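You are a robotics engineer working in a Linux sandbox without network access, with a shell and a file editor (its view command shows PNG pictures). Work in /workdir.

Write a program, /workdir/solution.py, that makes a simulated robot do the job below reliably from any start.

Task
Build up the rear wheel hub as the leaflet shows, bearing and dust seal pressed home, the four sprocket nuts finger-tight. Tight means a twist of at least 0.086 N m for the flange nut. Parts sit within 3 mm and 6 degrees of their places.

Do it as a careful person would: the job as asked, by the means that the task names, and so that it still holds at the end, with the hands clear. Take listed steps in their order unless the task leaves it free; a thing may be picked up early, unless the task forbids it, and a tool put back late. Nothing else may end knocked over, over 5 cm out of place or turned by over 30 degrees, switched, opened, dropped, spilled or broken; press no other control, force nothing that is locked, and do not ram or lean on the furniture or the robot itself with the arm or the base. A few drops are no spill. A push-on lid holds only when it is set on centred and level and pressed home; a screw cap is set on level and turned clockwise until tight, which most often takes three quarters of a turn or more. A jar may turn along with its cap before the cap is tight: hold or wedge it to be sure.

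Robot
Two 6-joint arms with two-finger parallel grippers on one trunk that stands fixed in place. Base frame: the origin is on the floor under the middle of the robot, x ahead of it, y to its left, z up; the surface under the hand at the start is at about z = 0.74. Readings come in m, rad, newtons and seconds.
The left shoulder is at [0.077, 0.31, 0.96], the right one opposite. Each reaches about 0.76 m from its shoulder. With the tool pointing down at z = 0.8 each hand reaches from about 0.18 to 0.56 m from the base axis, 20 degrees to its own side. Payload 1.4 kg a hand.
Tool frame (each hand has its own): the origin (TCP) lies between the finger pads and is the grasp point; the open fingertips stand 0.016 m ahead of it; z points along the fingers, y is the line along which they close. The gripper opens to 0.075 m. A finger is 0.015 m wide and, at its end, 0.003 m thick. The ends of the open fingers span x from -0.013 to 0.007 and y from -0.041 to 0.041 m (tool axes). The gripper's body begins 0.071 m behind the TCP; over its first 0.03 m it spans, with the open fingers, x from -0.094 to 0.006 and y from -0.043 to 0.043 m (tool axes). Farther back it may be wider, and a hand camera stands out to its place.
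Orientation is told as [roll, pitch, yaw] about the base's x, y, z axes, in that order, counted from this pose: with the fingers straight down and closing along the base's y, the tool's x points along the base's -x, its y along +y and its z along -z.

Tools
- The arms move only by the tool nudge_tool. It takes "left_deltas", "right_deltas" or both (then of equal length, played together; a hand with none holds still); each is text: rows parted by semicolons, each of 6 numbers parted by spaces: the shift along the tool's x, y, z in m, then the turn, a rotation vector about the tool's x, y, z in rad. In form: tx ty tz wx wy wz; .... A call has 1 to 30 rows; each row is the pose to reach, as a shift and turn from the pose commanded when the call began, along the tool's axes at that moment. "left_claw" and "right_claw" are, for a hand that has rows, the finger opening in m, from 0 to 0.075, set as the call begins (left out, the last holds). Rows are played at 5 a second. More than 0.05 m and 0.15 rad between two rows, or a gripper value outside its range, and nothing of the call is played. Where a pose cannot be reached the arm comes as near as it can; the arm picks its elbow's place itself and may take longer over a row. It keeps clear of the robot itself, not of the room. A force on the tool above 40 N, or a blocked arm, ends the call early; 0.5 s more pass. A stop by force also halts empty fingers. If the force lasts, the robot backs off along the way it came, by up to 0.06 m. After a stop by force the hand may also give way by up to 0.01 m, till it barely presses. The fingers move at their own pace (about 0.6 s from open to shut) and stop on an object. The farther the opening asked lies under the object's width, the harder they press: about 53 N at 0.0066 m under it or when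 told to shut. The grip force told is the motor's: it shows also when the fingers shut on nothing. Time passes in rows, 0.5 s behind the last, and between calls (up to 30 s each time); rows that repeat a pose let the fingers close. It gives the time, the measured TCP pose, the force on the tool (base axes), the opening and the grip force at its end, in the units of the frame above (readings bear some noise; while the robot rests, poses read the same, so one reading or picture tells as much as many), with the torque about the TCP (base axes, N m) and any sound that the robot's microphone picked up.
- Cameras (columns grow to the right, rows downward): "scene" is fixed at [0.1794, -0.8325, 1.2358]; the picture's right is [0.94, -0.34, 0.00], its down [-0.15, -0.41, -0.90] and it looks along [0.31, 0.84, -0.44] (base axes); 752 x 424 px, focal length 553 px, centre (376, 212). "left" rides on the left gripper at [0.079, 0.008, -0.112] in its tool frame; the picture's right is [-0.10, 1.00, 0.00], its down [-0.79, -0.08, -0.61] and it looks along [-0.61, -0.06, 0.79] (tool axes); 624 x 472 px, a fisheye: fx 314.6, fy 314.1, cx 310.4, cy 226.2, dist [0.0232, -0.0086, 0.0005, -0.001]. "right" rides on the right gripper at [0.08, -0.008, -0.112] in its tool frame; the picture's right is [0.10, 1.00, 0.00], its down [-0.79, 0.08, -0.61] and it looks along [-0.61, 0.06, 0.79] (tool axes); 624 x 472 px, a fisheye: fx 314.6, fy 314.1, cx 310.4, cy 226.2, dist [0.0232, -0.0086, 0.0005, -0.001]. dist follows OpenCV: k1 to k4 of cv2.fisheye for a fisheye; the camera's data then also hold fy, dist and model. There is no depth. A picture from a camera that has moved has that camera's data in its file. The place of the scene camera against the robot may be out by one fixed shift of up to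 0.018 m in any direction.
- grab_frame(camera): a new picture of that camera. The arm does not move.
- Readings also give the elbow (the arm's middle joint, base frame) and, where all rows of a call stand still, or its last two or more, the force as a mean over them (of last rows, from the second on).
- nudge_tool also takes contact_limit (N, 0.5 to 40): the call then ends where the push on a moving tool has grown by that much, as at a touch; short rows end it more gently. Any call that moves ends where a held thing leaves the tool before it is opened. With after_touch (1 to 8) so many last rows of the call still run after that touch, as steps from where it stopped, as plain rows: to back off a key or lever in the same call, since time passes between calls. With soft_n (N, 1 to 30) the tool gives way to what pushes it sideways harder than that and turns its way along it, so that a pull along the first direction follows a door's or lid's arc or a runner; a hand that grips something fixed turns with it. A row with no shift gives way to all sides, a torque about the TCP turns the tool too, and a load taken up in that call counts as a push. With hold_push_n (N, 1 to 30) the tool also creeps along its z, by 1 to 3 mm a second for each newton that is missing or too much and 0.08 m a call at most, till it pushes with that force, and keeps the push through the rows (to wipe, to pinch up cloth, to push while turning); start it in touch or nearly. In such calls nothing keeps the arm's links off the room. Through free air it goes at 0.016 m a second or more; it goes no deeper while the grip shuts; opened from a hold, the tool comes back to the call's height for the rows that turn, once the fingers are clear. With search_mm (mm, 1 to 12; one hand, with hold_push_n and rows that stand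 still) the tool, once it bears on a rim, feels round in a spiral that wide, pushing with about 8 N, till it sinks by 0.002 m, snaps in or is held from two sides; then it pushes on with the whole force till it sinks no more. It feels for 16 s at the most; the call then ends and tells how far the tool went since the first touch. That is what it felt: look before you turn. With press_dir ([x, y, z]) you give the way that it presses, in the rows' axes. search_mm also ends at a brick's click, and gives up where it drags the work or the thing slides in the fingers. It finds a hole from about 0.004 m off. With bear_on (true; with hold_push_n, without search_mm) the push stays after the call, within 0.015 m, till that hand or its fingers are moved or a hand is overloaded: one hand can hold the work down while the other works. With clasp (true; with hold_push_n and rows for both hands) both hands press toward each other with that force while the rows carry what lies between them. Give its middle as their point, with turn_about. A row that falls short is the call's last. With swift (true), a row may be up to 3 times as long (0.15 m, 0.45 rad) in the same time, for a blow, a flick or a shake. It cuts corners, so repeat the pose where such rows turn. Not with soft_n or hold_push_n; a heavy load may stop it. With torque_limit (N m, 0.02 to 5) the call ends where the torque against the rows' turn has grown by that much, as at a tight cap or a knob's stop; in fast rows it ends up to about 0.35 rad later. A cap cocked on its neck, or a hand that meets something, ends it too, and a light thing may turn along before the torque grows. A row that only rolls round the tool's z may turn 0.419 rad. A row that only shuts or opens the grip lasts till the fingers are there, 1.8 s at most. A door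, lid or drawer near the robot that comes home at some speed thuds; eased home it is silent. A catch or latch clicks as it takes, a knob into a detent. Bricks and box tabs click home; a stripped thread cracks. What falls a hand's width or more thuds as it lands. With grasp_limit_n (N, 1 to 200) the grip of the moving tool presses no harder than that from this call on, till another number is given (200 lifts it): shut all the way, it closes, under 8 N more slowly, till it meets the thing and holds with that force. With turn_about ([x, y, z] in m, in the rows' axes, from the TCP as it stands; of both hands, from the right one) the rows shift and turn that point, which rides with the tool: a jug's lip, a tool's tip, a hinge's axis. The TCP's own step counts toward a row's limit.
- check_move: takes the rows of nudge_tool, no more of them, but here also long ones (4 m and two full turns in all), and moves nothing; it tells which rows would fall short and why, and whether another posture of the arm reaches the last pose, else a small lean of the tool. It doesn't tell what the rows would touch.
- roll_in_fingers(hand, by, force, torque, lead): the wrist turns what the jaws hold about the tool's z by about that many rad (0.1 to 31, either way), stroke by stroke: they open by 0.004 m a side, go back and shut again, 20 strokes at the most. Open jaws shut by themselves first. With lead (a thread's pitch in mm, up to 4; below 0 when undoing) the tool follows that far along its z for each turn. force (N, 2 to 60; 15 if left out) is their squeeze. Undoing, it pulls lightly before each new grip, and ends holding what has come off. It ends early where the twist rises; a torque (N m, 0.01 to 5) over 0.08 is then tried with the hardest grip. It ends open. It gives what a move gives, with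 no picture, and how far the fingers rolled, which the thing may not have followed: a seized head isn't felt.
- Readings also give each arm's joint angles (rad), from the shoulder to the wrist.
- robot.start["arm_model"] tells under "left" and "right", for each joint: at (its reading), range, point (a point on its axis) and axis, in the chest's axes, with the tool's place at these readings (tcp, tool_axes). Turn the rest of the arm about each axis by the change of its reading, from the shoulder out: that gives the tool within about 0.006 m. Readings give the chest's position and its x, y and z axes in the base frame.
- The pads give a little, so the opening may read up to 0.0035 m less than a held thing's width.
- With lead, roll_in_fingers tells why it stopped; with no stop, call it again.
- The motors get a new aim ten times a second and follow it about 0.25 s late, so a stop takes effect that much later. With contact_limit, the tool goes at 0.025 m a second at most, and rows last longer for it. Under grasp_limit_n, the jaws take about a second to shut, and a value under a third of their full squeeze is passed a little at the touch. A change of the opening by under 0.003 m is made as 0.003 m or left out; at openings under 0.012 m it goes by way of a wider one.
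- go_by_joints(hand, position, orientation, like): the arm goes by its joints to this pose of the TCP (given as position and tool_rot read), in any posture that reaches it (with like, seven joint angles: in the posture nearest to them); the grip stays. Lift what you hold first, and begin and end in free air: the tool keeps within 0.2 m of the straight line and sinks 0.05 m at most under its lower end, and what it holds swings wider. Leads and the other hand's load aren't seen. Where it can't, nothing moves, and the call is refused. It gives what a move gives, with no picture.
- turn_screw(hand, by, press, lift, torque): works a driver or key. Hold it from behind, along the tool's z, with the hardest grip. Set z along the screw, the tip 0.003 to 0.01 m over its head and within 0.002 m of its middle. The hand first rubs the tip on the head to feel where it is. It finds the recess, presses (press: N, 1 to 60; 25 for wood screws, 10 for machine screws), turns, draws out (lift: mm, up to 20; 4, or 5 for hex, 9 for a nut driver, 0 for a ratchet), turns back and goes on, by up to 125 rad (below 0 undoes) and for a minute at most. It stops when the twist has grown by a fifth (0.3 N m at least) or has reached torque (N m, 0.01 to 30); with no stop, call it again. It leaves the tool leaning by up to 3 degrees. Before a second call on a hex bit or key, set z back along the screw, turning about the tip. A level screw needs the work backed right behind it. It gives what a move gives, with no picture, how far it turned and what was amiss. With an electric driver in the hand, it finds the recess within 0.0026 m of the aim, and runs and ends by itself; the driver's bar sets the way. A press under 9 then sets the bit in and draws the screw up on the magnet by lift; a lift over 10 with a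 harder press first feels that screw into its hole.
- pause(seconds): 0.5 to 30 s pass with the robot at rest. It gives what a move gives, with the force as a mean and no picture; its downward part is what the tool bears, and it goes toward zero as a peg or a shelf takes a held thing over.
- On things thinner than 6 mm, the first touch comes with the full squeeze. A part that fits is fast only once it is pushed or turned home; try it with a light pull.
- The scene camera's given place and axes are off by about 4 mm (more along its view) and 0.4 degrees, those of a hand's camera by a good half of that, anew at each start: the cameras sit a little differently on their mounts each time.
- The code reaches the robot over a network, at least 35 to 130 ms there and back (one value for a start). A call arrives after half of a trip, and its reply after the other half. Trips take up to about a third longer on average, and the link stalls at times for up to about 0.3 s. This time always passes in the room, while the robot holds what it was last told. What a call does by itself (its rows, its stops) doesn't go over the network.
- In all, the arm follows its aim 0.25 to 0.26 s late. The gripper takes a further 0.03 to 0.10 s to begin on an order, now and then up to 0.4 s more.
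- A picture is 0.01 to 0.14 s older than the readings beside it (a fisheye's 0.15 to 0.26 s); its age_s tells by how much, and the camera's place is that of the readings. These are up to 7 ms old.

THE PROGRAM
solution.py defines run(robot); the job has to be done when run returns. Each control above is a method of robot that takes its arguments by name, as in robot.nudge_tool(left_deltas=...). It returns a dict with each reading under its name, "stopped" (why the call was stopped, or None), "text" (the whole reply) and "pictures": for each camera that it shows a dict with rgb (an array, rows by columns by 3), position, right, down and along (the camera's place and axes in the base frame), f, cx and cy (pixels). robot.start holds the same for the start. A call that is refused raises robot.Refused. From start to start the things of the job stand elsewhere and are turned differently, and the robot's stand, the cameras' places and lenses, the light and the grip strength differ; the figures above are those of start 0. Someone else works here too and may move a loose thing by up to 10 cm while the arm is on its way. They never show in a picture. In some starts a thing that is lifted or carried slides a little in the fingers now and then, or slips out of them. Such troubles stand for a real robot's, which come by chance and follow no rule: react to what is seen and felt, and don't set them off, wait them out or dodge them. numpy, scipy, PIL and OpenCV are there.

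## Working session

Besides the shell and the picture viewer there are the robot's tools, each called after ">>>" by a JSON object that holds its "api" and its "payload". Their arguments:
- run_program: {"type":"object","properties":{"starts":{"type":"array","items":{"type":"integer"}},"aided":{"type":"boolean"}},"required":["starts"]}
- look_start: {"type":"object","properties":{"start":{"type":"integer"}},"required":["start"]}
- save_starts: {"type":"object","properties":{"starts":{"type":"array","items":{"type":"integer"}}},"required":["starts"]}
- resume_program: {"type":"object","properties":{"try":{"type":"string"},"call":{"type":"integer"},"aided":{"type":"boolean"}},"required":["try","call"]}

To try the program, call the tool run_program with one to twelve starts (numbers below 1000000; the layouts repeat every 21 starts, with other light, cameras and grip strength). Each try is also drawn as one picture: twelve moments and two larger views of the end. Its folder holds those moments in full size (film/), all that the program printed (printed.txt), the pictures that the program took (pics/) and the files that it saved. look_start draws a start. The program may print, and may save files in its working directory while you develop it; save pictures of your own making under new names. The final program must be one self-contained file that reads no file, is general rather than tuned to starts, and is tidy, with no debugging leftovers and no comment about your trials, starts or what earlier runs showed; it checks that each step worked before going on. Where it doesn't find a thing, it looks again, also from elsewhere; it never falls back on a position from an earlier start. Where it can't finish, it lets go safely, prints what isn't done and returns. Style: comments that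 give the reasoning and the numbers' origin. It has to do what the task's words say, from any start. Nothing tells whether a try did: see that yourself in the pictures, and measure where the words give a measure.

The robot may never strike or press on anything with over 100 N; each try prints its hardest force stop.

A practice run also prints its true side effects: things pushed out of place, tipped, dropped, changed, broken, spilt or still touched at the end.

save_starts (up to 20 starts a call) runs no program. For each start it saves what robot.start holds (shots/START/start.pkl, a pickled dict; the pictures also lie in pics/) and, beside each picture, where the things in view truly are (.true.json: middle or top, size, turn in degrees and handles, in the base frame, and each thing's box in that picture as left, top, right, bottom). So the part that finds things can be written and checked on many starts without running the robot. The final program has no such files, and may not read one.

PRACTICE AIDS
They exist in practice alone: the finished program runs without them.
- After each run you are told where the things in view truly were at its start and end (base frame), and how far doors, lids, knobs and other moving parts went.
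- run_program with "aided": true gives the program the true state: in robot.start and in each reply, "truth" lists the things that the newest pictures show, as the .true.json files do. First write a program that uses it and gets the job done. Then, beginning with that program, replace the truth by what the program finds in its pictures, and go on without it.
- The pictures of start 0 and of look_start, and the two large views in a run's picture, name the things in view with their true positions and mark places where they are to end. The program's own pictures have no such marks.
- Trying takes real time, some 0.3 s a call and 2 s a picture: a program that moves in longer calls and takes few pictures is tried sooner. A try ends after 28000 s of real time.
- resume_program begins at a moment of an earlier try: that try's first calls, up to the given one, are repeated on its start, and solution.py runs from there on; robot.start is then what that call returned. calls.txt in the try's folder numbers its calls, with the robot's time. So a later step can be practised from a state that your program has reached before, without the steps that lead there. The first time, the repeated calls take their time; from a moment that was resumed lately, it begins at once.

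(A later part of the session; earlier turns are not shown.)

```bash
cd /workdir; cat dev/log.py; cat dev/ed.py; cat /tmp/st3.py
```

```text
# ---- development logger (never part of the final program)
import pickle, os, traceback, io
np.set_printoptions(precision=3,suppress=True,linewidth=200)
DEV=dict(n=0,t=0,truth=[],pic=0,step=0,job=None)
def W(*a):
    with open('log.txt','a') as f: print('#%d t%.0f'%(DEV['n'],DEV['t']),*a,file=f)
def tilt_of(pose): return np.arccos(np.clip(pose[2,2],-1,1))
def mm(v): return '['+' '.join('%.1f'%x for x in np.ravel(v)*1e3)+']'
def six(v): return '['+' '.join('%.1f'%x for x in v*([1e3]*3+[57.3]*3))+']'
def extra(r): return ' | '.join(l for l in r['text'].split('\n') if not l.startswith(('time','left_','right_','chest','stops so far')) and 'joints allow' not in l and l)
class Spy:
    def __init__(s,robot): s.robot=robot; s.start=robot.start; s.Refused=robot.Refused
    def __getattr__(s,k):
        def f(**a):
            try: r=getattr(s.robot,k)(**a)
            except s.Refused as e: W('REFUSED',k,e); raise
            DEV['n']+=1; DEV['t']=r.get('time',DEV['t'])
            if k=='grab_frame': DEV['truth']=r.get('truth') or []
            elif extra(r) and 'go_by' not in k: W('  said:',extra(r)[:200])
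            return r
        return f
def draw(view,items,name=None,half=None,size=400):
    pts=[]
    for shape,pose,*o in items:
        e=view.seen_edges(shape,pose,o[0] if o else ())
        if len(e)==0: continue
        _,px,n,_=view.trace(e,pose); m,c=view.nearest_edges(px,n,2); pts.append(np.c_[px,(abs(m)<.6)&(c>.5)])
    pts=np.vstack(pts) if pts else np.array([[312,230,0.]])
    c=(pts[:,:2].max(0)+pts[:,:2].min(0))/2; hw=half or max(45,np.ptp(pts[:,:2],axis=0).max()/2+15); sc=size/2/hw
    M=np.array([[sc,0,size/2-c[0]*sc],[0,sc,size/2-c[1]*sc]]); im=cv2.warpAffine(view.rgb[...,::-1].copy(),M,(size,size),flags=cv2.INTER_CUBIC)
    for u in pts: cv2.circle(im,tuple(int(v) for v in (u[:2]@M[:,:2].T+M[:,2])*16),14,(0,255,0) if u[2] else (0,0,255),-1,cv2.LINE_AA,4)
    if name:
        os.makedirs('d',exist_ok=True); cv2.putText(im,name,(3,14),0,.5,(0,255,255),1); cv2.imwrite('d/'+name+'.jpg',im,[1,88])
    return im
class Pk(pickle.Pickler):
    def persistent_id(s,o):
        if isinstance(o,Spy): return 'robot'
        if isinstance(o,(Kind,Shape)):
            for k,v in globals().items():
                if v is o: return k
            for K in KINDS:
                for i,P in enumerate(K.postures):
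                    if o is P or o is P.shape: return 'KINDS[%d].postures[%d]'%(KINDS.index(K),i)+('' if o is P else '.shape')
        if isinstance(o,type) and o.__name__=='Refused': return 'refused'
        if isinstance(o,type) and globals().get(o.__name__) is o and o.__name__ in('Job','Hand','Bench','Part','View','Fit','Arm','Calibration'): return o.__name__
def dump(name,o):
    with open(name,'wb') as f: Pk(f).dump(o)
def load(name,robot=None):
    class U(pickle.Unpickler):
        def persistent_load(s,k): return robot if k=='robot' else getattr(robot,'Refused',None) if k=='refused' else eval(k)
    return U(open(name,'rb')).load()
def keep(tag,view,**o):
    os.makedirs('k',exist_ok=True); v=View.__new__(View); v.__dict__={k:x for k,x in view.__dict__.items() if k not in('image','grain','colours','past_hand','arm')}
    dump('k/%04d_%s.pkl'%(DEV['n'],tag),dict(view=v,truth=DEV['truth'],**o))
TN=dict(sprocket='chain')
def true_of(kind,near):
    L=[t for t in DEV['truth'] if TN.get(kind.name,kind.name) in t['name'] and not(kind.name=='sprocket' and 'carrier' in t['name'])]
    if L:
        t=min(L,key=lambda t:length(np.array(t['centre'][:2])-near[:2])); return np.array([*t['centre'][:2],t['foot_top_z'][0]]),t
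    return None,None
def true_rel(part_kind,pose):
    J=DEV['job']; b,_=true_of(J.base.kind,J.base.pose[:3,3])
    if b is None: return ''
    p,t=true_of(part_kind,pose[:3,3]+b-J.base.pose[:3,3])
    return '' if p is None else 'TRUE-est %s h%.0f'%(mm((p-b)-(pose[:3,3]-J.base.pose[:3,3])),1e3*np.ptp(t['foot_top_z']))
def LOG(tag,*a):
    J=DEV['job']; name='%04d_%s'%(DEV['n'],tag)
    if tag in('ferry','drag','fetch','flip'):
        p=a[0]; W(tag,p.part.kind.name,p.hand.side,'lean %.2f cost %.2f'%(np.arccos(min(1,-p.grasp[2,2])),p.cost),mm(p.part.pose[:2,3]),'->',mm(p.goal[:2,3]))
    elif tag=='gauge':
        rel,held,view,hand=a; base=DEV['basefit']; W(tag,six(rel),'m %.2f %.2f'%(held.match,base.match),'w%.1f'%(hand.opening()*1e3),true_rel(hand.part.kind,held.pose))
        draw(view,[(hand.part.shape,held.pose,J.bench.around(J.base.pose)),(J.base.shape,J.base.pose,J.bench.around(J.base.pose,J.base)+[(hand.part.shape,held.pose)])],name); keep(tag,view,held=hand.part,fit=held,parts=J.bench.parts,base=J.base)
    elif tag=='height':
        part,h,fit,view=a; W(tag,part.kind.name,'%.1f tilt %.1f m %.2f'%(h*1e3,tilt_of(inverse(J.base.pose)@fit.pose)/DEG,fit.match),true_rel(part.kind,fit.pose))
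        draw(view,[(part.shape,fit.pose,J.bench.around(part.pose,part))],name); keep(tag,view,part=part,parts=J.bench.parts,base=J.base)
    elif tag=='identify':
        views,kinds,guess,fits,ev=a
        if len(kinds)>1 and guess[2,3]<TABLE+.002 and max(f.match for f in fits.ravel())>.45:
            p,t=true_of(kinds[0],guess[:3,3]); W(tag,kinds[0].name,mm(guess[:2,3]),'->',np.argmax(ev),np.round(ev),[round(float(max(f.match for f in e)),2) for e in fits],'TRUE',t and (mm(p-guess[:3,3]),t.get('tilt'),'h%.0f'%(1e3*np.ptp(t['foot_top_z']))))
            best=fits[np.argmax(ev)]; v=J.bench.best_views(views,kinds[0],guess)[0]; draw(v,[(kinds[np.argmax(ev)].shape,best[0].pose)],name+'%d'%(guess[1,3]*1e3)); keep(tag+'%d'%(guess[1,3]*1e3),v,guess=guess,sort=kinds[0],parts=J.bench.parts)
    elif tag=='aloft':
        part,score,ms,views=a; p,t=true_of(part.kind,part.pose[:3,3])
        W(tag,part.kind.name,part.kind.sort.postures.index(part.kind),'s %.2f'%score,np.round(ms,2),mm(part.pose[:3,3]),'tilt %.0f'%(tilt_of(part.pose)/DEG),'TRUE',t and (mm(p-part.pose[:3,3]),t.get('tilt'),'h%.0f'%(1e3*np.ptp(t['foot_top_z']))))
        draw(views[-1],[(part.shape,part.pose,J.bench.around(part.pose,part))],name+'%02d'%(100*score))
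    elif tag=='error':
        if isinstance(a[0],ValueError): W('VALUEERROR',traceback.format_exc()[-900:]); _print('VALUEERROR',traceback.format_exc()[-400:])
    elif tag=='patch':
        if J.bench.dropped and a[2]>.35: W(tag,a[0],mm(a[1]),'s %.2f m %.2f'%a[2:])
    elif tag=='base':
        view,fit,others,held=a; d=offset(J.base.pose,fit.pose); DEV['basefit']=fit; _,T=true_of(J.base.kind,fit.pose[:3,3]); ye=wrapped(yaw_of(fit.pose)-T['yaw']*DEG,np.pi/2)/DEG if T else 0; abs(ye)>2.5 and W('  YAW ERROR %.1f'%ye)
        if fit.match<.5 or (not held and (length(d[:3])>.004 or abs(d[5])>.02)): W('  base m %.2f'%fit.match,six(d)); draw(view,[(J.base.shape,fit.pose,others)],name); keep(tag,view,parts=J.bench.parts,base=J.base,others=others)
    elif tag=='sight':
        part,view,m,old=a; (m<.6 or length(offset(old,part.pose)[:3])>.0025) and W(tag,part.kind.name,'m %.2f moved'%m,six(offset(old,part.pose)),'z %.1f'%(1e3*(part.pose[2,3]-TABLE))); draw(view,[(part.shape,part.pose)],name)
    elif tag=='grip':
        hand,view,fit,grasp=a; W(tag,'w%.1f m %.2f'%(hand.opening()*1e3,fit.match),'off',six(offset(np.eye(4),grasp@hand.grip))); draw(view,[(hand.part.shape,fit.pose)],name)
    elif tag=='arrive':
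        h,P=a
        with open('arrive.txt','a') as f: _print(DEV['n'],int(h.side=='left'),h.part.kind.weight if h.part else 0,h.arrivals,*np.r_[P[:3,3],offset(h.pose(),P),h.trim].round(5),file=f)
    elif tag=='held':
        hand,view,fit,guess=a
        if length(offset(guess,fit.pose)[:3])>.001 or fit.match<.55: W('  held m %.2f slid'%fit.match,six(offset(guess,fit.pose))); draw(view,[(hand.part.shape,fit.pose)],name)
    elif tag in('circle','press','stroke','miss'): W(tag,*[six(x) if isinstance(x,np.ndarray) else '%.4g'%x if isinstance(x,float) else x for x in a])
    else: W(tag,*['%.4g'%x if isinstance(x,float) else x for x in a])
def upgrade(job):
    class F: start=pickle.load(open('/workdir/shots/0/start.pkl','rb')); Refused=Exception
    fresh=Job(F)
    for o,f in [(job,fresh),(job.bench,fresh.bench),*zip(job.hands,fresh.hands)]:
        for k,v in f.__dict__.items(): o.__dict__.setdefault(k,v)
    for p in job.bench.parts: p.__dict__.setdefault('jammed',False)
_print=print
def print(*a,**k):
    if not k: W('>>',*a)
    if k or not str(a[0]).startswith('Done'): _print(*[str(x)[:110] for x in a] if not k else a,**k)
def run(robot):
    R=Spy(robot); cfg=CFG
    if cfg.get('pre'): exec(open('/workdir/dev/'+cfg['pre']).read(),globals())
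    if cfg.get('resume'):
        S=load(cfg['resume'],R); job=S['job']; DEV.update(n=S['n'],step=S['step']); job.refusal=R.Refused; upgrade(job); exec(cfg.get('fix',''))
    else: job=Job(R)
    DEV['job']=job; left=[s for s in job.steps()[DEV['step']:cfg.get('until')] if s[0] not in cfg.get('skip',())]
    try:
        while left and job.persevere(left[0][1]):
            print('Done:',left.pop(0)[0]); DEV['step']+=1
            r=job.hands[0].readings; r.pop('pictures',None); dump('ck%02d.pkl'%DEV['step'],dict(job=job,n=DEV['n'],step=DEV['step'])); W('CHECKPOINT',DEV['step'])
        job.persevere(job.withdraw)
    except Exception: _print(traceback.format_exc()[-700:]); W(traceback.format_exc())
    print('Not done: '+left[0][0] if left else 'ALL DONE','t=%.0f'%DEV['t'])
_run=run
def run(robot):
    cfg=CFG
    if not cfg.get('exp'): return _run(robot)
    R=Spy(robot)
    if cfg.get('resume'): S=load(cfg['resume'],R); job=S['job']; DEV.update(n=S['n'],step=S['step']); job.refusal=R.Refused; upgrade(job)
    else: job=Job(R)
    DEV['job']=job; g=dict(globals(),job=job,R=R); exec(open('/workdir/dev/'+cfg['exp']).read(),g)
def sub(f,a,b):
    import glob
    f=glob.glob('/workdir/src/'+f+'_*.py')[0] if len(f)==1 else f
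    s=open(f).read(); assert s.count(a)==1,(f,a[:70],s.count(a)); open(f,'w').write(s.replace(a,b))
def between(f,a,b,new):
    import glob
    f=glob.glob('/workdir/src/'+f+'_*.py')[0] if len(f)==1 else f
    s=open(f).read(); assert s.count(a)==1,(f,a[:70],s.count(a)); i=s.index(a); j=s.index(b,i+1) if b else len(s); open(f,'w').write(s[:i]+new+s[j:])
import glob,re,numpy as np,collections
R=collections.defaultdict(list); G=collections.defaultdict(list)
for f in sorted(glob.glob('/workdir/runs/05[36]_*/log.txt')+glob.glob('/workdir/runs/06[04]_*/log.txt')):
    kind=None
    for l in open(f):
        m=re.match(r'#(\d+) t\d+ (fetch|ferry|flip|drag) (\w+) \w+ lean (\S+)',l)
        if m: kind=m[3]; how=m[2]
        m=re.match(r'#(\d+) t\d+ gauge \[.*?\] m (\S+)',l)
        if m: R[kind].append((float(m[2]),f[14:26]+'#'+m[1]))
        m=re.match(r'#(\d+) t\d+ grip w(\S+) m \S+ off \[(.*?)\]',l)
        if m and how=='fetch': G[kind].append((float(m[2]),float(m[3].split()[2])))
for k,r in R.items(): r.sort(); print(k,len(r),np.percentile([x[0] for x in r],(1,5,50)).round(2),r[:4])
for k,g in G.items(): print(k,'w',np.percentile(np.array(g)[:,0],(0,5,25,50,75,95,100)).round(1),'off z',np.percentile(np.array(g)[:,1],(0,5,50,95,100)).round(1))
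```

```bash
cd /workdir; cat src/a_geometry.py src/c_view.py src/d_arm.py; sed -n '/^def nut/,/^$/p;/^NUT =/,+8p' src/b_shapes.py
```

```text
"""Builds up the rear wheel hub as its leaflet shows."""
import collections
import contextlib
import functools
import itertools
import re

import cv2
import numpy as np
from scipy.spatial.transform import Rotation

MM = 1e-3
DEG = np.pi / 180
TABLE = 0.74                     # height of the bench; the arms are calibrated against it
UP = np.array([0.0, 0.0, 1.0])
DOWNWARD = np.diag([-1.0, 1.0, -1.0])    # the tool's axes at roll = pitch = yaw = 0


# ---------------------------------------------------------------- poses (4 x 4 matrices)

def rigid(rotation, position=(0, 0, 0)):
    pose = np.eye(4)
    pose[:3, :3], pose[:3, 3] = rotation, position
    return pose


def shift(x=0.0, y=0.0, z=0.0):
    return rigid(np.eye(3), (x, y, z))


def turn(x=0.0, y=0.0, z=0.0):
    return rigid(Rotation.from_rotvec([x, y, z]).as_matrix())


def upright(position, yaw=0.0):
    return shift(*position) @ turn(z=yaw)


def tool_pose(position, yaw, lean=0.0):
    """The fingers point down, swung forward by `lean` toward the heading `yaw`."""
    return upright(position, yaw) @ turn(y=-lean) @ rigid(DOWNWARD)


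def inverse(pose):
    return np.linalg.inv(pose)


def apply(pose, points):
    """Maps points by a pose, or a list of points by each of a stack of poses."""
    origin = pose[:3, 3] if pose.ndim == 2 else pose[..., None, :3, 3]
    return np.asarray(points) @ np.swapaxes(pose[..., :3, :3], -1, -2) + origin


def moved(pose, step):
    """The pose shifted by step[:3] and turned about its own origin by step[3:], in outer axes."""
    return rigid(turn(*step[3:])[:3, :3] @ pose[:3, :3], pose[:3, 3] + step[:3])


def offset(start, end):
    """The step with which `moved` takes start to end; also for stacks of poses."""
    rotation = end[..., :3, :3] @ np.swapaxes(start[..., :3, :3], -1, -2)
    return np.concatenate([end[..., :3, 3] - start[..., :3, 3], Rotation.from_matrix(rotation).as_rotvec()], -1)


def off_line(places, start, end):
    """How far places lie from the straight line between two points."""
    run = end - start
    along = np.clip(dot(places - start, run) / (dot(run, run) + 1e-9), 0, 1)
    return length(places - start - along[..., None] * run)


def heading(vector):
    return np.arctan2(vector[..., 1], vector[..., 0])


def yaw_of(pose):
    return heading(pose[..., :3, 0])


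def levelled(pose, z):
    return upright((*pose[:2, 3], z), yaw_of(pose))


def wrapped(angle, period=2 * np.pi):
    return (angle + period / 2) % period - period / 2


def length(vector):
    return np.linalg.norm(vector, axis=-1)


def dot(first, second):
    return (first * second).sum(axis=-1)


def spread(across, up, tilt, yaw):
    """Standard deviations of a pose, from millimetres and degrees."""
    return np.array([across * MM, across * MM, up * MM, tilt * DEG, tilt * DEG, yaw * DEG])


# ---------------------------------------------------------------- pictures and the fitting of shapes to them

SIGHT_STEPS = np.r_[np.arange(1.2, 20, 1.0), np.arange(20, 130, 2.0)] * MM
# The circles of hub and carrier match at any turn, and one edge of a rib is easily taken for the other. So a fit
# is started at each of these turns.
QUARTER_TURN = np.arange(-42, 43, 6) * DEG


def camera_pose(picture):
    left, _, right = np.linalg.svd(np.c_[picture["right"], picture["down"], picture["along"]])
    return rigid(left @ right, picture["position"])


def crowding(pixels, normals, extent):
    """How many edges run together at each point of one, as the circles on a face do that is seen edge-on."""
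    apart = (pixels @ (1, 1j) - (pixels @ (1, 1j))[:, None]) / (normals @ (1, 1j))[:, None]
    near = np.exp(-(apart.real / 1.5) ** 2 - (apart.imag / 5) ** 2) * (normals @ normals.T) ** 2
    return np.maximum(near @ extent / (5 * np.sqrt(np.pi)), 1)


class Fit:
    """Where a shape was found, what the picture alone tells of that, and how well its edges matched."""

    def __init__(self, pose, weight, match, extent):
        self.pose, self.weight, self.match, self.extent = pose, weight, match, extent


def best_fit(fits):
    return max(fits, key=lambda fit: fit.match)


def recent(method):
    """A property that is kept only for the last few views, to save memory."""
    return property(functools.lru_cache(maxsize=4)(method))


class View:
    """A picture of a hand's fisheye camera, taken at the joint readings `joints`."""

    def __init__(self, picture, arm, joints, opening):
        self.rgb, self.arm, self.joints, self.opening = picture["rgb"], arm, joints, opening
        self.focal = np.array([picture["f"], picture["fy"]])
        self.centre = np.array([picture["cx"], picture["cy"]])
        self.bend = np.r_[np.asarray(picture["dist"])[::-1], 1]
        self.locate()

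    def locate(self):
        """Takes up the arm's newest calibration."""
        self.tool = self.arm.true_pose(self.joints)
        self.camera = self.tool @ self.arm.mount()
        self.eye, self.to_camera = self.camera[:3, 3], inverse(self.camera)

    @recent
    def image(self):
        return cv2.GaussianBlur(self.rgb.astype(np.float32), (0, 0), 0.6)

    @recent
    def grain(self):
        """The picture's gradients as complex numbers, squared so that they don't tell which side is the brighter."""
        blurred = cv2.GaussianBlur(self.image, (0, 0), 1.2)
        slope = (cv2.Sobel(blurred, -1, 1, 0) + 1j * cv2.Sobel(blurred, -1, 0, 1)) / 8
        slope = np.take_along_axis(slope, abs(slope).argmax(axis=2)[..., None], 2)[..., 0]
        return (slope ** 2 / (abs(slope) ** 2 + 4)).astype(np.complex64)

    def colours(self):
        """Masks of the materials. Tones are logarithms counted from the bench's wood, which cancels light and cast."""
        red, green, blue = np.moveaxis(np.log(self.image + 4), -1, 0)
        tone, warmth = np.dstack([red - green, blue - green, green]), (red - blue) * (green > 3.5)
        wood = np.median(tone[warmth >= 0.75 * np.percentile(warmth, 85)], axis=0)
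        red, blue, light = np.moveaxis(tone - wood, -1, 0)
        plain = (blue - red > 0.22) & (red > -0.45)
        return {"wood": (abs(red) < 0.07) & (abs(blue) < 0.09), "plain": plain,
                "black": plain & (light < -0.25), "grey": plain & (light > -0.45),
                "brass": (blue < -0.1) & (blue + red < -0.15) & (red > -0.3), "red": red > 0.35, "green": red < -0.45}

    def past_hand(self):
        """A mask of the pixels that show something else than the hand and the lens's dark corners."""
        rows, columns = self.rgb.shape[:2]
        pixels = np.stack(np.meshgrid(np.arange(4, columns, 8), np.arange(4, rows, 8)), -1)
        blind = self.behind_hand(self.eye + self.rays(pixels.reshape(-1, 2))).reshape(pixels.shape[:2])
        blind |= length((pixels - self.centre) / self.focal) > 1.05
        blind = cv2.dilate(np.uint8(blind), np.ones((3, 3)))
        return cv2.resize(blind, (columns, rows), interpolation=cv2.INTER_NEAREST) == 0

    def project(self, points):
        points = apply(self.to_camera, points)
        aside = length(points[..., :2]) + 1e-12
        angle = np.arctan2(aside, points[..., 2])
        scale = angle * np.polyval(self.bend, np.minimum(angle, 1.5) ** 2) / aside
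        return points[..., :2] * scale[..., None] * self.focal + self.centre

    def rays(self, pixels):
        flat = (pixels - self.centre) / self.focal
        angle = bent = length(flat) + 1e-12
        for _ in range(4):
            angle = bent / np.polyval(self.bend, angle ** 2)
        rays = np.concatenate([flat * (np.sin(angle) / bent)[..., None], np.cos(angle)[..., None]], -1)
        return rays @ self.camera[:3, :3].T

    def in_frame(self, pixels, margin=5):
        return np.all((pixels > margin) & (pixels < np.array(self.rgb.shape[1::-1]) - 1 - margin), axis=-1)

    def shows(self, colour, points):
        """The share of these points that show in this colour."""
        pixels = np.float32(self.project(points))[None]
        return cv2.remap(np.uint8(self.colours[colour]), pixels, None, cv2.INTER_NEAREST).mean()

    def hidden(self, points, things):
        """Which points lie behind any of the (shape, pose) pairs."""
        toward = self.eye - points
        sight = points[:, None] + (toward / length(toward)[:, None])[:, None] * SIGHT_STEPS[:, None]
        hidden = np.zeros(len(points), bool)
        for shape, pose in things:
            hidden |= shape.contains(apply(inverse(pose), sight)).any(axis=1)
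        return hidden

    def behind_hand(self, points):
        toward = self.eye - points
        # The hand lies between 0.06 and 0.2 m from its camera.
        ranges = np.minimum(np.arange(0.06, 0.2, 1.5 * MM), length(toward)[:, None] - MM)
        sight = self.eye - (toward / length(toward)[:, None])[:, None] * ranges[..., None]
        return hand(self.opening).contains(apply(inverse(self.tool), sight)).any(axis=1)

    def seen_edges(self, shape, pose, others, past_hand=True):
        """The shape's edges, in its own frame, that nothing hides."""
        edges = shape.outline(apply(inverse(pose), self.eye))
        edges = edges[self.in_frame(self.project(apply(pose, edges[:, :3])))]
        points = apply(pose, edges[:, :3])
        hidden = self.hidden(points, [(shape, pose), *others])
        return edges[~(hidden | self.behind_hand(points))] if past_hand else edges[~hidden]

    def trace(self, edges, pose):
        """Points, pixels, the unit normals there and the pixels that each point stands for."""
        points = apply(pose, edges[:, :3])
        pixels = self.project(points)
        along = self.project(points + edges[:, 3:] @ pose[:3, :3].T * 0.1) - pixels
        extent = length(along) + 1e-9
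        return points, pixels, along[:, ::-1] * [-1, 1] / extent[:, None], extent * 10

    def nearest_edges(self, pixels, normals, reach):
        """How far along each normal the likeliest step in colour lies, and its contrast."""
        steps = np.arange(-reach - 1, reach + 1.01, 0.5)
        image, colours = self.image, 0
        for aside in (-1, 0, 1):
            spots = (pixels + aside * normals[:, ::-1] * [-1, 1])[:, None] + normals[:, None] * steps[:, None]
            colours = colours + cv2.remap(image, spots.astype(np.float32), None, cv2.INTER_CUBIC) / 3
        slope = length(colours[:, 2:] - colours[:, :-2])
        before, here, after, steps = slope[:, :-2], slope[:, 1:-1], slope[:, 2:], steps[2:-2]
        merit = np.where((here >= before) & (here > after), np.sqrt(here) * np.exp(-(steps / reach) ** 2), 0)
        best = np.arange(len(merit)), merit.argmax(axis=1)
        peak = 0.25 * (before[best] - after[best]) / np.minimum(before[best] - 2 * here[best] + after[best], -1e-6)
        brightness = colours[:, 2:-2][best].mean(axis=1)
        return steps[best[1]] + np.clip(peak, -0.5, 0.5), (merit[best] > 0) * here[best] / (3 + 0.03 * brightness)

    def fit(self, shape, guess, doubt, others=(), reach=4, past_hand=True):
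        """Moves the shape from `guess` (standard deviations `doubt`) until its edges lie on the picture's."""
        pose, prior = guess, np.diag(1 / doubt ** 2)
        reaches = [r for r in (12, 9, 7, 5, 4, 3) if r <= reach] + [2.5, 2, 2, 1.5, 1.5]
        for count, reach in enumerate(reaches):
            if count in (0, len(reaches) - 3):
                edges = self.seen_edges(shape, pose, others, past_hand)
            if len(edges) < 8:
                return Fit(guess, np.zeros((6, 6)), 0.0, 0.0)
            points, pixels, normals, extent = self.trace(edges, pose)
            miss, contrast = self.nearest_edges(pixels, normals, reach)
            slopes = np.stack([dot(self.project(points + 1e-5 * axis) - pixels, normals) for axis in np.eye(3)], 1)
            slopes /= 1e-5
            jacobian = np.c_[slopes, np.cross(points - pose[:3, 3], slopes)]
            # An edge is good to a quarter of a pixel over stretches of 15 pixels: about one unit of weight a pixel.
            weights = extent * np.minimum(contrast, 1) / (1 + (miss / (0.3 * reach)) ** 2) * min(1, (2 / reach) ** 2)
            weight, pull = jacobian.T @ (jacobian * weights[:, None]), jacobian.T @ (weights * miss)
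            # Blur and chamfers blunt a part's apparent size by some 0.15 mm, and so the range that follows from it.
            ray = np.r_[pose[:3, 3] - self.eye, 0, 0, 0] * 0.15 * MM / shape.radius
            keep = np.eye(6) - np.outer(weight @ ray, ray) / (1 + ray @ weight @ ray)
            weight, pull = keep @ weight, keep @ pull
            pose = moved(pose, np.linalg.solve(weight + prior, pull - prior @ offset(guess, pose)))
        hits, extent = np.minimum(contrast, 1) * np.exp(-(miss / 0.8) ** 2), extent / crowding(pixels, normals, extent)
        return Fit(pose, weight, np.average(hits, weights=extent), extent.sum())

    def slide(self, shape, pose, radius, others=(), past_hand=True):
        """The pose swung about the camera, by up to `radius` pixels, to where its edges match best."""
        edges = self.seen_edges(shape, pose, others, past_hand)
        if len(edges) < 8:
            return pose
        points, pixels, normals, extent = self.trace(edges, pose)
        field, score = np.pad(self.grain, radius), 0
        for (u, v), normal, size in zip(np.round(pixels).astype(int), normals, extent):
            window = field[v:v + 2 * radius + 1, u:u + 2 * radius + 1]
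            score = score + size * (window * complex(normal[0], -normal[1]) ** 2).real
        best = np.array(np.unravel_index(score.argmax(), score.shape)[::-1]) - radius
        ray = points.mean(axis=0) - self.eye
        slopes = [self.project(self.eye + ray + 1e-5 * np.cross(axis, ray)) - self.project(self.eye + ray)
                  for axis in np.eye(3)]
        swing = np.linalg.pinv(np.transpose(slopes) / 1e-5, rcond=1e-3) @ best
        return shift(*self.eye) @ turn(*swing) @ shift(*-self.eye) @ pose

    def seek(self, shape, guess, pixels):
        """The best fit of hub or carrier within so many pixels of a guess that is poor in range, tilt and turn."""
        doubt = spread(20, 20, 4, 6)
        starts = [shift(*(guess[:3, 3] - self.eye) * share) @ guess for share in (-0.1, 0, 0.1)]
        rough = best_fit(self.fit(shape, self.slide(shape, start, pixels), doubt, reach=9) for start in starts)
        return best_fit(self.fit(shape, rough.pose @ turn(z=yaw), doubt, reach=5) for yaw in QUARTER_TURN)

# ---------------------------------------------------------------- the arms

SHOULDERS = {"left": np.array([0.06, 0.3, 0.96]), "right": np.array([0.06, -0.3, 0.96])}
# From the arm's model: shoulder offset, upper arm, forearm (across, along), wrist, and the TCP
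# along and beside the roll axis.
SHOULDER, UPPER, FORE, WRIST, REACH, ASIDE = 0.02, 0.264, (0.06, 0.245), 0.074, 0.1663, 0.044
FORE_LENGTH, FORE_ANGLE = np.hypot(*FORE), np.arctan2(*FORE)
# The elbow stays bent by 0.36 rad: nearer the stretch, the joints' friction reads as a force that stops the arm.
LIMITS = np.array([[-1.7, -0.6, FORE_ANGLE + 0.36, -1.5, -1.2, -2.0], [1.7, 1.9, 2.6, 1.5, 1.2, 2.0]])
STIFFNESS = np.array([80.0, 80.0, 80.0, 10.0, 10.0, 10.0])
# What may be amiss with an arm, as standard deviations: the zero of each joint, the sag of
# three joints, the place and the tilt of its foot, and the camera's seat (shift, turn).
ERROR_SIZES = np.r_[np.array([1.5, 1.5, 1.5, 4, 2, 4, 0.4, 0.4, 0.6]) * DEG, [12 * MM] * 3, [0.7 * DEG] * 2,
                    np.array([1.5, 1.5, 3.5]) * MM, [0.25 * DEG] * 3]


def forward(joints):
    """The TCP's pose, from the shoulder, for one set of joint angles or a stack of them."""
    swing, upper, elbow, pitch, side, roll = np.moveaxis(joints, -1, 0)
    fore, wrist = upper + elbow - FORE_ANGLE, upper + elbow + pitch
    out = SHOULDER + UPPER * np.sin(upper) + FORE_LENGTH * np.sin(fore) + WRIST * np.sin(wrist)
    up = UPPER * np.cos(upper) + FORE_LENGTH * np.cos(fore) + WRIST * np.cos(wrist)
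    axes = (Rotation.from_euler("ZYX", np.stack([swing, wrist, side], -1))
            * Rotation.from_rotvec(roll[..., None] * UP)).as_matrix()
    pose = np.zeros(axes.shape[:-2] + (4, 4))
    pose[..., :3, :3], pose[..., 3, 3] = axes, 1
    pose[..., :3, 3] = np.stack([out * np.cos(swing), out * np.sin(swing), up], -1) + axes @ [ASIDE, 0, REACH]
    return pose


def backward(pose):
    """The joint angles, elbow up, for a pose from the shoulder; a stretched arm if it is too far."""
    x, z = pose[..., :3, 0], pose[..., :3, 2]
    wrist = pose[..., :3, 3] - ASIDE * x - REACH * z
    swing = heading(wrist)
    ahead = np.stack([np.cos(swing), np.sin(swing), 0 * swing], -1)
    slope = np.arctan2(dot(z, ahead), z[..., 2]) % (2 * np.pi)
    out, up = dot(wrist, ahead) - SHOULDER - WRIST * np.sin(slope), wrist[..., 2] - WRIST * np.cos(slope)
    bend = np.arccos(np.clip((out ** 2 + up ** 2 - UPPER ** 2 - FORE_LENGTH ** 2) / (2 * UPPER * FORE_LENGTH), -1, 1))
    upper = np.arctan2(out, up) - np.arctan2(FORE_LENGTH * np.sin(bend), UPPER + FORE_LENGTH * np.cos(bend))
    level = np.cos(slope)[..., None] * ahead - np.sin(slope)[..., None] * UP
    side, roll = np.arcsin(dot(z, np.cross(ahead, UP))), np.arctan2(dot(np.cross(level, x), z), dot(level, x))
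    return np.stack([swing, upper, bend + FORE_ANGLE, slope - upper - bend - FORE_ANGLE, side, roll], -1)


def joint_errors(joints, errors):
    """What the joints truly have over their readings: their zeros, and a sag with the links' weight."""
    upper, fore, wrist = np.moveaxis(np.sin(np.cumsum(joints[..., 1:4], -1) - [0, FORE_ANGLE, 0]), -1, 0)
    elbow, none = fore + 0.4 * wrist, 0 * wrist
    sag = [none, errors[6] * (1.5 * upper + elbow), errors[7] * elbow, errors[8] * wrist, none, none]
    return errors[:6] + np.stack(sag, -1)


def jacobian(joints):
    return offset(forward(joints), forward(joints + 1e-5 * np.eye(6))).T / 1e-5


class Arm:
    """One arm with its camera. Poses are true ones; joint angles are as the motors read them."""

    def __init__(self, robot, side, readings, hear):
        self.robot, self.side, self.readings, self.hear = robot, side, readings, hear
        self.errors = np.zeros(len(ERROR_SIZES))
        self.given_mount = inverse(self.read_pose()) @ camera_pose(robot.start["pictures"][side])
        self.aim, self.adrift = self.joints(), True

    # -- what the arm reads, and where it truly is

    def read_pose(self):
        axes = Rotation.from_euler("xyz", self.readings[self.side + "_tool_rot"]).as_matrix() @ DOWNWARD
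        return rigid(axes, self.readings[self.side + "_position"])

    def joints(self, read=None):
        return backward(shift(*-SHOULDERS[self.side]) @ (self.read_pose() if read is None else read))

    def opening(self):
        return self.readings[self.side + "_grip_width"]

    def foot(self, errors):
        return shift(*SHOULDERS[self.side] + errors[9:12]) @ turn(*errors[12:14])

    def mount(self, errors=None):
        errors = self.errors if errors is None else errors
        return self.given_mount @ shift(*errors[14:17]) @ turn(*errors[17:20])

    def true_pose(self, joints, errors=None):
        errors = self.errors if errors is None else errors
        return self.foot(errors) @ forward(joints + joint_errors(joints, errors))

    def pose(self):
        return self.true_pose(self.joints())

    def solve(self, pose):
        true = backward(inverse(self.foot(self.errors)) @ pose)
        return true - joint_errors(true - self.errors[:6], self.errors)

    def slack(self, pose):
        """How many radians the tightest joint has to spare at this pose; below 0 it is out of reach."""
        joints = self.solve(pose)
        # The elbow has to stay bent both as it is read and as it truly is.
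        least = LIMITS[0] + [0, 0, max(-self.errors[2], 0), 0, 0, 0]
        return np.minimum(joints - least, LIMITS[1] - joints).min(axis=-1)

    def note(self, reply):
        """Takes in a reply's readings, and passes on its sounds."""
        self.readings.update(reply)
        for sound in re.findall(r"\b(snap|pop)\b", reply["text"]):
            self.hear(sound)

    # -- moving

    def play(self, path, claw=None, **options):
        """Commands a list of joint angles, one a row. Returns why the call stopped early, if it did."""
        for first in range(0, len(path), 30):
            rows = np.array(path[first:first + 30])
            steps = offset(np.eye(4), inverse(forward(self.aim)) @ forward(rows))
            options[self.side + "_deltas"] = "; ".join(" ".join(f"{value:.5f}" for value in step) for step in steps)
            if claw is not None:
                options[self.side + "_claw"] = float(np.clip(claw, 0, 0.075))
            reply = self.robot.nudge_tool(**options)
            self.note(reply)
            self.adrift |= bool(reply["stopped"]) or "out of reach" in reply["text"]
            self.aim = self.joints() if "the measured one" in reply["text"] else rows[-1]
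            if reply["stopped"]:
                return reply["stopped"]
        return None

    def anchor(self):
        """Rows count from the commanded pose, which is unsure after a stop. In free air, this sets it anew."""
        pose, joints = shift(*SHOULDERS[self.side]) @ forward(self.aim), self.readings[self.side + "_joint angles"]
        angles = Rotation.from_matrix(pose[:3, :3] @ DOWNWARD).as_euler("xyz")
        # If the pose is refused, the arm stays adrift and this is tried again at the next one.
        with contextlib.suppress(self.robot.Refused):
            self.note(self.robot.go_by_joints(hand=self.side, position=pose[:3, 3].tolist(),
                                              orientation=angles.tolist(), like=list(joints)))
            self.adrift = False

    def rows_to(self, joints, pace=35 * MM, start=None):
        """Even steps of the joints, short enough for the limits of a row (0.05 m, 0.15 rad)."""
        start = self.aim if start is None else start
        for count in itertools.count(1):
            path = np.linspace(start, joints, count + 1)
            poses = forward(path)
            steps = offset(poses[:-1], poses[1:])
            if length(steps[:, :3]).max() <= pace and length(steps[:, 3:]).max() <= 0.14:
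                return list(path[1:])

    def look(self):
        picture = self.robot.grab_frame(camera=self.side)["pictures"][self.side]
        return View(picture, self, self.joints(camera_pose(picture) @ inverse(self.given_mount)), self.opening())


class Calibration:
    """Finds both arms' errors from pictures of their own fingers and of parts that stand on the bench."""

    def __init__(self, arms):
        self.arms, self.sightings, self.finger_sightings, self.landmarks = arms, [], [], {}

    @staticmethod
    def whitener(fit, floor):
        """Scales a pose's residual to unit variance; `floor` is what the model itself leaves unexplained."""
        scatter = np.linalg.inv(fit.weight + np.diag(1 / spread(300, 300, 90, 90) ** 2)) + np.diag(floor ** 2)
        return np.linalg.inv(np.linalg.cholesky(scatter))

    def add(self, view, fit, part):
        self.landmarks.setdefault(part, np.r_[fit.pose[:2, 3], yaw_of(fit.pose)])
        self.sightings.append((view.arm, view.joints, view.to_camera @ fit.pose,
                               self.whitener(fit, spread(0.7, 0.7, 0.15, 0.15)), part))

    def add_fingers(self, view):
        shape = fingers(view.opening)
        guess = view.slide(shape, view.tool, 12, past_hand=False)
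        fit = view.fit(shape, guess, spread(4, 4, 0.3, 0.3), reach=5, past_hand=False)
        if fit.match > 0.6:
            self.finger_sightings.append((view.arm, view.tool, view.to_camera @ fit.pose,
                                          self.whitener(fit, spread(0.1, 0.1, 0.05, 0.05))))

    def residuals(self, values):
        count = len(ERROR_SIZES)
        poses = {part: upright((x, y, TABLE), yaw)
                 for part, (x, y, yaw) in zip(self.landmarks, values[len(self.arms) * count:].reshape(-1, 3))}
        blocks = []
        for index, arm in enumerate(self.arms):
            errors = values[index * count:(index + 1) * count]
            mount = arm.mount(errors)
            blocks += [white @ offset(tool, tool @ mount @ seen)
                       for who, tool, seen, white in self.finger_sightings if who is arm]
            own = [sighting[1:] for sighting in self.sightings if sighting[0] is arm]
            if own:
                joints, seen, white, parts = zip(*own)
                miss = offset(np.array([poses[part] for part in parts]),
                              arm.true_pose(np.array(joints), errors) @ mount @ np.array(seen))
                miss[:, 5] = wrapped(miss[:, 5], np.pi / 2)
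                blocks += list(np.einsum("nij,nj->ni", white, miss))
        return np.array(blocks)

    def solve(self):
        values = np.concatenate([arm.errors for arm in self.arms] + list(self.landmarks.values()))
        prior = np.r_[np.tile(1 / ERROR_SIZES ** 2, len(self.arms)), np.zeros(3 * len(self.landmarks))]
        for count in range(4):
            miss = self.residuals(values)
            steps = 1e-6 * np.eye(len(values))
            slopes = np.stack([(self.residuals(values + step) - miss).ravel() for step in steps], 1) / 1e-6
            # Once the estimate is near, a sighting that disagrees with the rest counts for less.
            weights = np.repeat(1 / (1 + (miss ** 2).sum(axis=1) / 25 * (count > 0)), 6)
            values = values - np.linalg.solve(slopes.T @ (slopes * weights[:, None]) + np.diag(prior + 1),
                                              slopes.T @ (weights * miss.ravel()) + prior * values)
        for arm in self.arms:
            arm.errors, values = np.split(values, [len(ERROR_SIZES)])
        for part, (x, y, yaw) in zip(list(self.landmarks), values.reshape(-1, 3)):
            self.landmarks[part], part.pose = np.array([x, y, yaw]), upright((x, y, TABLE), yaw)
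        return (miss ** 2).sum(axis=1)

def nut_solid(x, y, z):
    flat = np.hypot(x, y) * np.cos(wrapped(np.arctan2(y, x), np.pi / 3))
    return ((flat < 6.25) & rings(x, y, z, (4.1, 9, 0, 12))) | rings(x, y, z, (4.1, 8.6, 0, 1.2))

NUT = Shape([arc(4.1, 12), arc(4.1, 0), arc(8.6, 0.5),
             repeated(6, line((6.5, -3, 12), (6.5, 3, 12)), line((6.5, 3.75, 3), (6.5, 3.75, 11)))], nut_solid)
```

```bash
cd /workdir; awk '{n=substr($1,2)+0} n>=70 && n<=135' runs/064_start187/log.txt | cut -c1-170 | head -60
```

```text
#75 t185 sight hub m 0.73 moved [-2.9 -1.3 1.4 0.0 0.0 -0.1] z 1.4
#75 t185 >> Done: drawing the hub near
#75 t185 CHECKPOINT 2
#76 t187 fetch tube left lean 0.00 cost 0.02 [481.4 233.7] -> [375.9 -21.5]
#80 t197   YAW ERROR -4.4
#80 t197   base m 0.41 [-30.0 -65.0 4.1 -15.0 9.6 -2.1]
#87 t209 sight tube m 0.55 moved [0.1 0.8 0.9 0.0 0.0 -3.9] z 0.9
#87 t209 miss [-0.3 1.8 -1.3 0.0 0.1 -4.1]
#89 t211 sight tube m 0.55 moved [-0.0 -0.4 1.0 0.0 0.0 -3.2] z 1.0
#89 t211 miss [-0.6 0.5 0.6 0.2 -0.1 -3.1]
#91 t213 grip w18.3 m 0.67 off [-0.7 0.2 1.0 0.2 -0.5 -3.1]
#95 t221   base m 0.41 [12.9 19.7 -16.3 20.8 -11.4 1.7]
#95 t221 gauge [-5.8 -1.0 84.5 -19.9 -13.2 -1.2] m 0.63 0.41 w18.3 TRUE-est [5.1 10.0 -14.4] h39
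#95 t221 >> Setback: the hand doesn't reach that far
#109 t242 identify tube [490.0 322.5] -> 0 [67.  8.] [0.7, 0.44] TRUE ('[-8.0 3.5 0.0]', 0, 'h34')
#109 t242 patch tube [490.0 322.5] s 0.68 m 0.70
#109 t242 find tube [0.481 0.319] []
#109 t242 site [ 0.365 -0.035] 0.06724 [ 0.359 -0.067]
#109 t242 drag hub right lean 0.00 cost 0.04 [358.8 -66.9] -> [366.3 -28.1]
#114 t253 sight hub m 0.37 moved [0.0 0.0 0.0 0.0 0.0 0.0] z -10.7
#114 t253 >> Setback: the hub isn't where it was
#116 t256 patch hub [367.5 -87.5] s 0.43 m 0.77
#116 t256 find hub [ 0.359 -0.067] []
#116 t256 site [ 0.365 -0.035] 0.08032 [ 0.357 -0.073]
#116 t256 drag hub right lean 0.00 cost 0.02 [356.7 -73.1] -> [366.5 -28.2]
#123 t268 miss [1.5 0.6 1.0 0.3 0.0 0.3]
#125 t270 miss [-0.1 0.6 0.5 0.2 -0.1 0.2]
#127 t273 grip w4.3 m 0.71 off [1.8 0.9 0.6 0.3 -0.1 -1.4]
#133 t282 fetch tube left lean 0.00 cost 0.04 [481.2 320.0] -> [363.9 -38.3]
```

```bash
cd /workdir; awk '{n=substr($1,2)+0} n>=468 && n<=640' runs/064_start187/log.txt | cut -c1-170 | grep -v miss | head -70
```

```text
#482 t839 grip w51.5 m 0.76 off [0.9 -0.0 1.4 -0.1 -0.2 0.2]
#486 t846   held m 0.30 slid [0.4 0.1 0.2 0.3 -1.4 0.8]
#486 t846 gauge [-0.4 0.6 75.7 0.2 -1.6 0.6] m 0.30 0.71 w51.2 TRUE-est [-1.5 -0.3 -6.7] h42
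#488 t848   held m 0.35 slid [0.4 0.1 0.3 0.4 -0.8 1.0]
#488 t848 gauge [-0.6 1.0 67.8 0.7 -1.1 1.3] m 0.35 0.74 w51.2 TRUE-est [-1.8 -0.9 -8.8] h45
#490 t851   held m 0.37 slid [0.4 -0.1 0.3 0.0 -0.7 0.4]
#490 t851 gauge [0.2 0.7 68.8 0.1 0.2 0.4] m 0.37 0.69 w51.2 TRUE-est [-1.0 -0.6 -9.8] h47
#492 t854   held m 0.40 slid [0.5 -0.1 0.3 -0.3 -1.0 0.3]
#492 t854 gauge [-0.7 0.5 68.8 -0.0 1.5 0.4] m 0.40 0.78 w51.2 TRUE-est [0.2 -0.6 -9.8] h47
#494 t856   held m 0.40 slid [0.5 -0.3 0.2 -0.5 -1.1 0.6]
#494 t856 gauge [-4.2 -0.4 68.8 -0.6 -4.3 0.5] m 0.40 0.79 w51.2 TRUE-est [-3.8 0.5 -9.9] h45
#496 t859   held m 0.38 slid [-0.2 0.0 0.0 -0.4 0.2 0.3]
#496 t859 gauge [2.1 -2.0 67.3 -0.7 2.8 0.2] m 0.38 0.72 w51.2 TRUE-est [0.0 0.4 -13.3] h52
#498 t862   held m 0.40 slid [0.1 -0.1 0.1 -0.1 -0.2 0.3]
#498 t862 gauge [1.1 -1.2 65.3 -0.3 0.9 -0.1] m 0.40 0.67 w51.2 TRUE-est [0.5 0.5 -10.3] h47
#500 t864   held m 0.39 slid [-0.0 0.1 0.1 0.1 0.1 0.3]
#500 t864 gauge [-0.1 -0.1 65.2 0.2 -1.9 0.1] m 0.39 0.78 w51.2 TRUE-est [-1.9 0.2 -10.2] h46
#503 t868   held m 0.40 slid [-0.1 -0.2 0.0 -0.5 -0.1 0.1]
#503 t868 gauge [1.7 0.0 61.5 -0.4 -0.2 -1.5] m 0.40 0.71 w51.2 TRUE-est [0.0 0.1 -8.6] h44
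#505 t871   held m 0.41 slid [-0.0 0.1 0.0 0.2 0.1 -0.0]
#505 t871 gauge [1.7 -0.5 63.2 -0.3 -2.8 -0.5] m 0.41 0.71 w51.2 TRUE-est [-1.6 -0.1 -9.2] h43
#507 t873   held m 0.43 slid [0.2 -0.1 0.1 -0.0 -0.3 -0.2]
#507 t873 gauge [1.2 0.7 68.6 0.7 0.9 0.0] m 0.43 0.75 w51.2 TRUE-est [-0.4 -0.7 -12.6] h50
#509 t876   held m 0.40 slid [0.7 0.4 0.2 0.8 -1.4 0.5]
#509 t876 gauge [-2.5 0.3 68.1 1.2 -3.5 0.8] m 0.40 0.85 w51.2 TRUE-est [-2.8 -0.5 -10.2] h44
#511 t878   held m 0.41 slid [0.2 -0.2 0.0 -0.2 -0.5 0.2]
#511 t878 gauge [0.6 2.4 69.7 -0.2 1.1 0.2] m 0.41 0.79 w51.2 TRUE-est [-1.1 -0.1 -11.7] h48
#513 t881   held m 0.38 slid [0.7 -0.1 0.2 -0.2 -1.5 -0.4]
#513 t881 gauge [-4.9 0.1 68.3 -0.1 -0.2 -0.2] m 0.38 0.95 w51.2 TRUE-est [-0.4 -0.2 -9.3] h42
#515 t883   held m 0.35 slid [0.2 0.0 0.0 -0.0 -0.5 0.4]
#515 t883 gauge [1.7 0.2 67.1 -0.2 -1.5 0.3] m 0.35 0.77 w51.2 TRUE-est [-1.5 0.1 -10.1] h43
#517 t886   held m 0.35 slid [0.1 -0.0 -0.0 -0.1 -0.4 0.3]
#517 t886 gauge [1.0 -0.6 65.3 -0.4 -0.1 0.3] m 0.35 0.81 w51.2 TRUE-est [-0.2 0.0 -9.3] h43
#520 t890   held m 0.35 slid [0.4 0.1 0.1 0.3 -0.4 0.1]
#520 t890 gauge [1.1 -0.1 53.2 -0.1 -0.5 -1.0] m 0.35 0.80 w51.2 TRUE-est [-0.2 -0.7 -8.2] h41
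#522 t893   held m 0.35 slid [-0.2 -0.1 -0.0 -0.3 0.3 0.0]
#522 t893 gauge [0.4 -0.9 67.2 -0.7 0.1 0.0] m 0.35 0.78 w51.2 TRUE-est [-0.7 -0.1 -8.2] h41
#524 t895   held m 0.38 slid [0.4 -0.4 0.1 -0.6 -0.8 0.2]
#524 t895 gauge [0.1 0.2 66.7 -0.2 -0.2 0.3] m 0.38 0.79 w51.2 TRUE-est [-1.1 0.3 -9.7] h43
#527 t899   held m 0.34 slid [0.2 -0.0 0.0 -0.4 -0.3 0.8]
#527 t899 gauge [-0.8 -0.1 53.4 -1.0 -0.7 -0.1] m 0.34 0.81 w51.2 TRUE-est [-1.1 0.5 -8.4] h42
#529 t902   held m 0.36 slid [0.3 -0.3 -0.0 -0.4 -0.7 0.1]
#529 t902 gauge [2.4 -1.4 65.4 -0.9 -0.7 0.0] m 0.36 0.77 w51.2 TRUE-est [-0.9 0.7 -10.3] h45
#531 t905   held m 0.35 slid [0.0 -0.2 -0.1 -0.6 -0.1 0.1]
#531 t905 gauge [0.7 -0.3 65.8 -0.6 -0.4 -0.0] m 0.35 0.80 w51.2 TRUE-est [-1.4 0.6 -10.8] h47
#533 t907   held m 0.37 slid [0.1 -0.1 -0.0 -0.3 -0.2 0.1]
#533 t907 gauge [-2.9 0.0 68.3 0.1 1.2 -0.0] m 0.37 0.93 w51.2 TRUE-est [-0.1 0.6 -13.2] h51
#535 t910   held m 0.38 slid [-0.0 -0.3 -0.1 -0.6 -0.0 0.1]
#535 t910 gauge [-2.5 0.3 68.5 -0.4 0.1 0.0] m 0.38 0.94 w51.2 TRUE-est [-0.8 0.4 -12.5] h50
#537 t912   held m 0.37 slid [0.1 -0.2 -0.0 -0.5 -0.3 -0.0]
#537 t912 gauge [1.4 -1.0 66.9 -1.2 -1.1 0.1] m 0.37 0.78 w51.2 TRUE-est [-1.1 1.3 -11.9] h49
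#539 t915   held m 0.39 slid [-0.2 -0.9 -0.1 -1.8 0.0 0.4]
#539 t915 gauge [0.3 -1.5 67.1 -2.1 -0.6 0.5] m 0.39 0.85 w51.2 TRUE-est [-1.3 1.7 -13.1] h52
#541 t917   held m 0.41 slid [-0.1 -0.0 -0.0 -0.3 0.1 -0.2]
#541 t917 gauge [-1.3 -0.8 68.3 0.4 1.2 -0.5] m 0.41 0.95 w50.8 TRUE-est [-1.1 0.4 -18.4] h62
#544 t921   held m 0.37 slid [-0.7 0.2 -0.1 0.3 1.5 0.3]
#544 t921 gauge [-0.9 -0.4 66.9 1.0 2.1 -0.4] m 0.37 0.87 w50.8 TRUE-est [-0.4 0.8 -19.9] h66
#546 t924   held m 0.37 slid [0.4 -0.6 0.1 -0.7 -0.7 -0.2]
#546 t924 gauge [1.2 -3.4 62.9 -2.1 -0.7 -0.4] m 0.37 0.74 w50.8 TRUE-est [-1.4 1.8 -14.9] h56
#548 t927   held m 0.38 slid [-0.3 0.1 -0.1 0.1 0.4 0.3]
#548 t927 gauge [-1.6 -1.9 67.3 0.3 1.2 0.6] m 0.38 0.87 w50.8 TRUE-est [-0.3 1.6 -18.3] h63
#550 t929   held m 0.39 slid [-0.2 -0.1 -0.0 -0.2 0.2 0.2]
#550 t929 gauge [-1.4 -1.8 67.8 -0.5 0.1 0.3] m 0.39 0.84 w50.8 TRUE-est [-1.3 1.5 -16.8] h59
#552 t932   held m 0.36 slid [-0.1 0.2 0.0 0.3 0.2 -0.0]
#552 t932 gauge [-1.3 -1.3 67.7 -0.3 0.7 -0.0] m 0.36 0.86 w50.8 TRUE-est [-0.7 1.3 -17.7] h61
#554 t934   held m 0.38 slid [0.1 0.1 0.1 0.2 -0.1 -0.1]
#554 t934 gauge [-1.1 -1.1 67.8 -0.2 0.1 -0.2] m 0.38 0.83 w50.8 TRUE-est [-1.1 1.1 -17.8] h60
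#556 t937   held m 0.41 slid [0.6 -0.0 0.1 0.0 -1.2 -0.2]
#556 t937 gauge [-1.8 1.3 71.5 0.9 -1.1 -0.4] m 0.41 0.81 w50.8 TRUE-est [-1.6 0.9 -15.5] h55
#558 t939   held m 0.41 slid [0.4 -0.1 0.1 -0.2 -0.7 -0.1]
```

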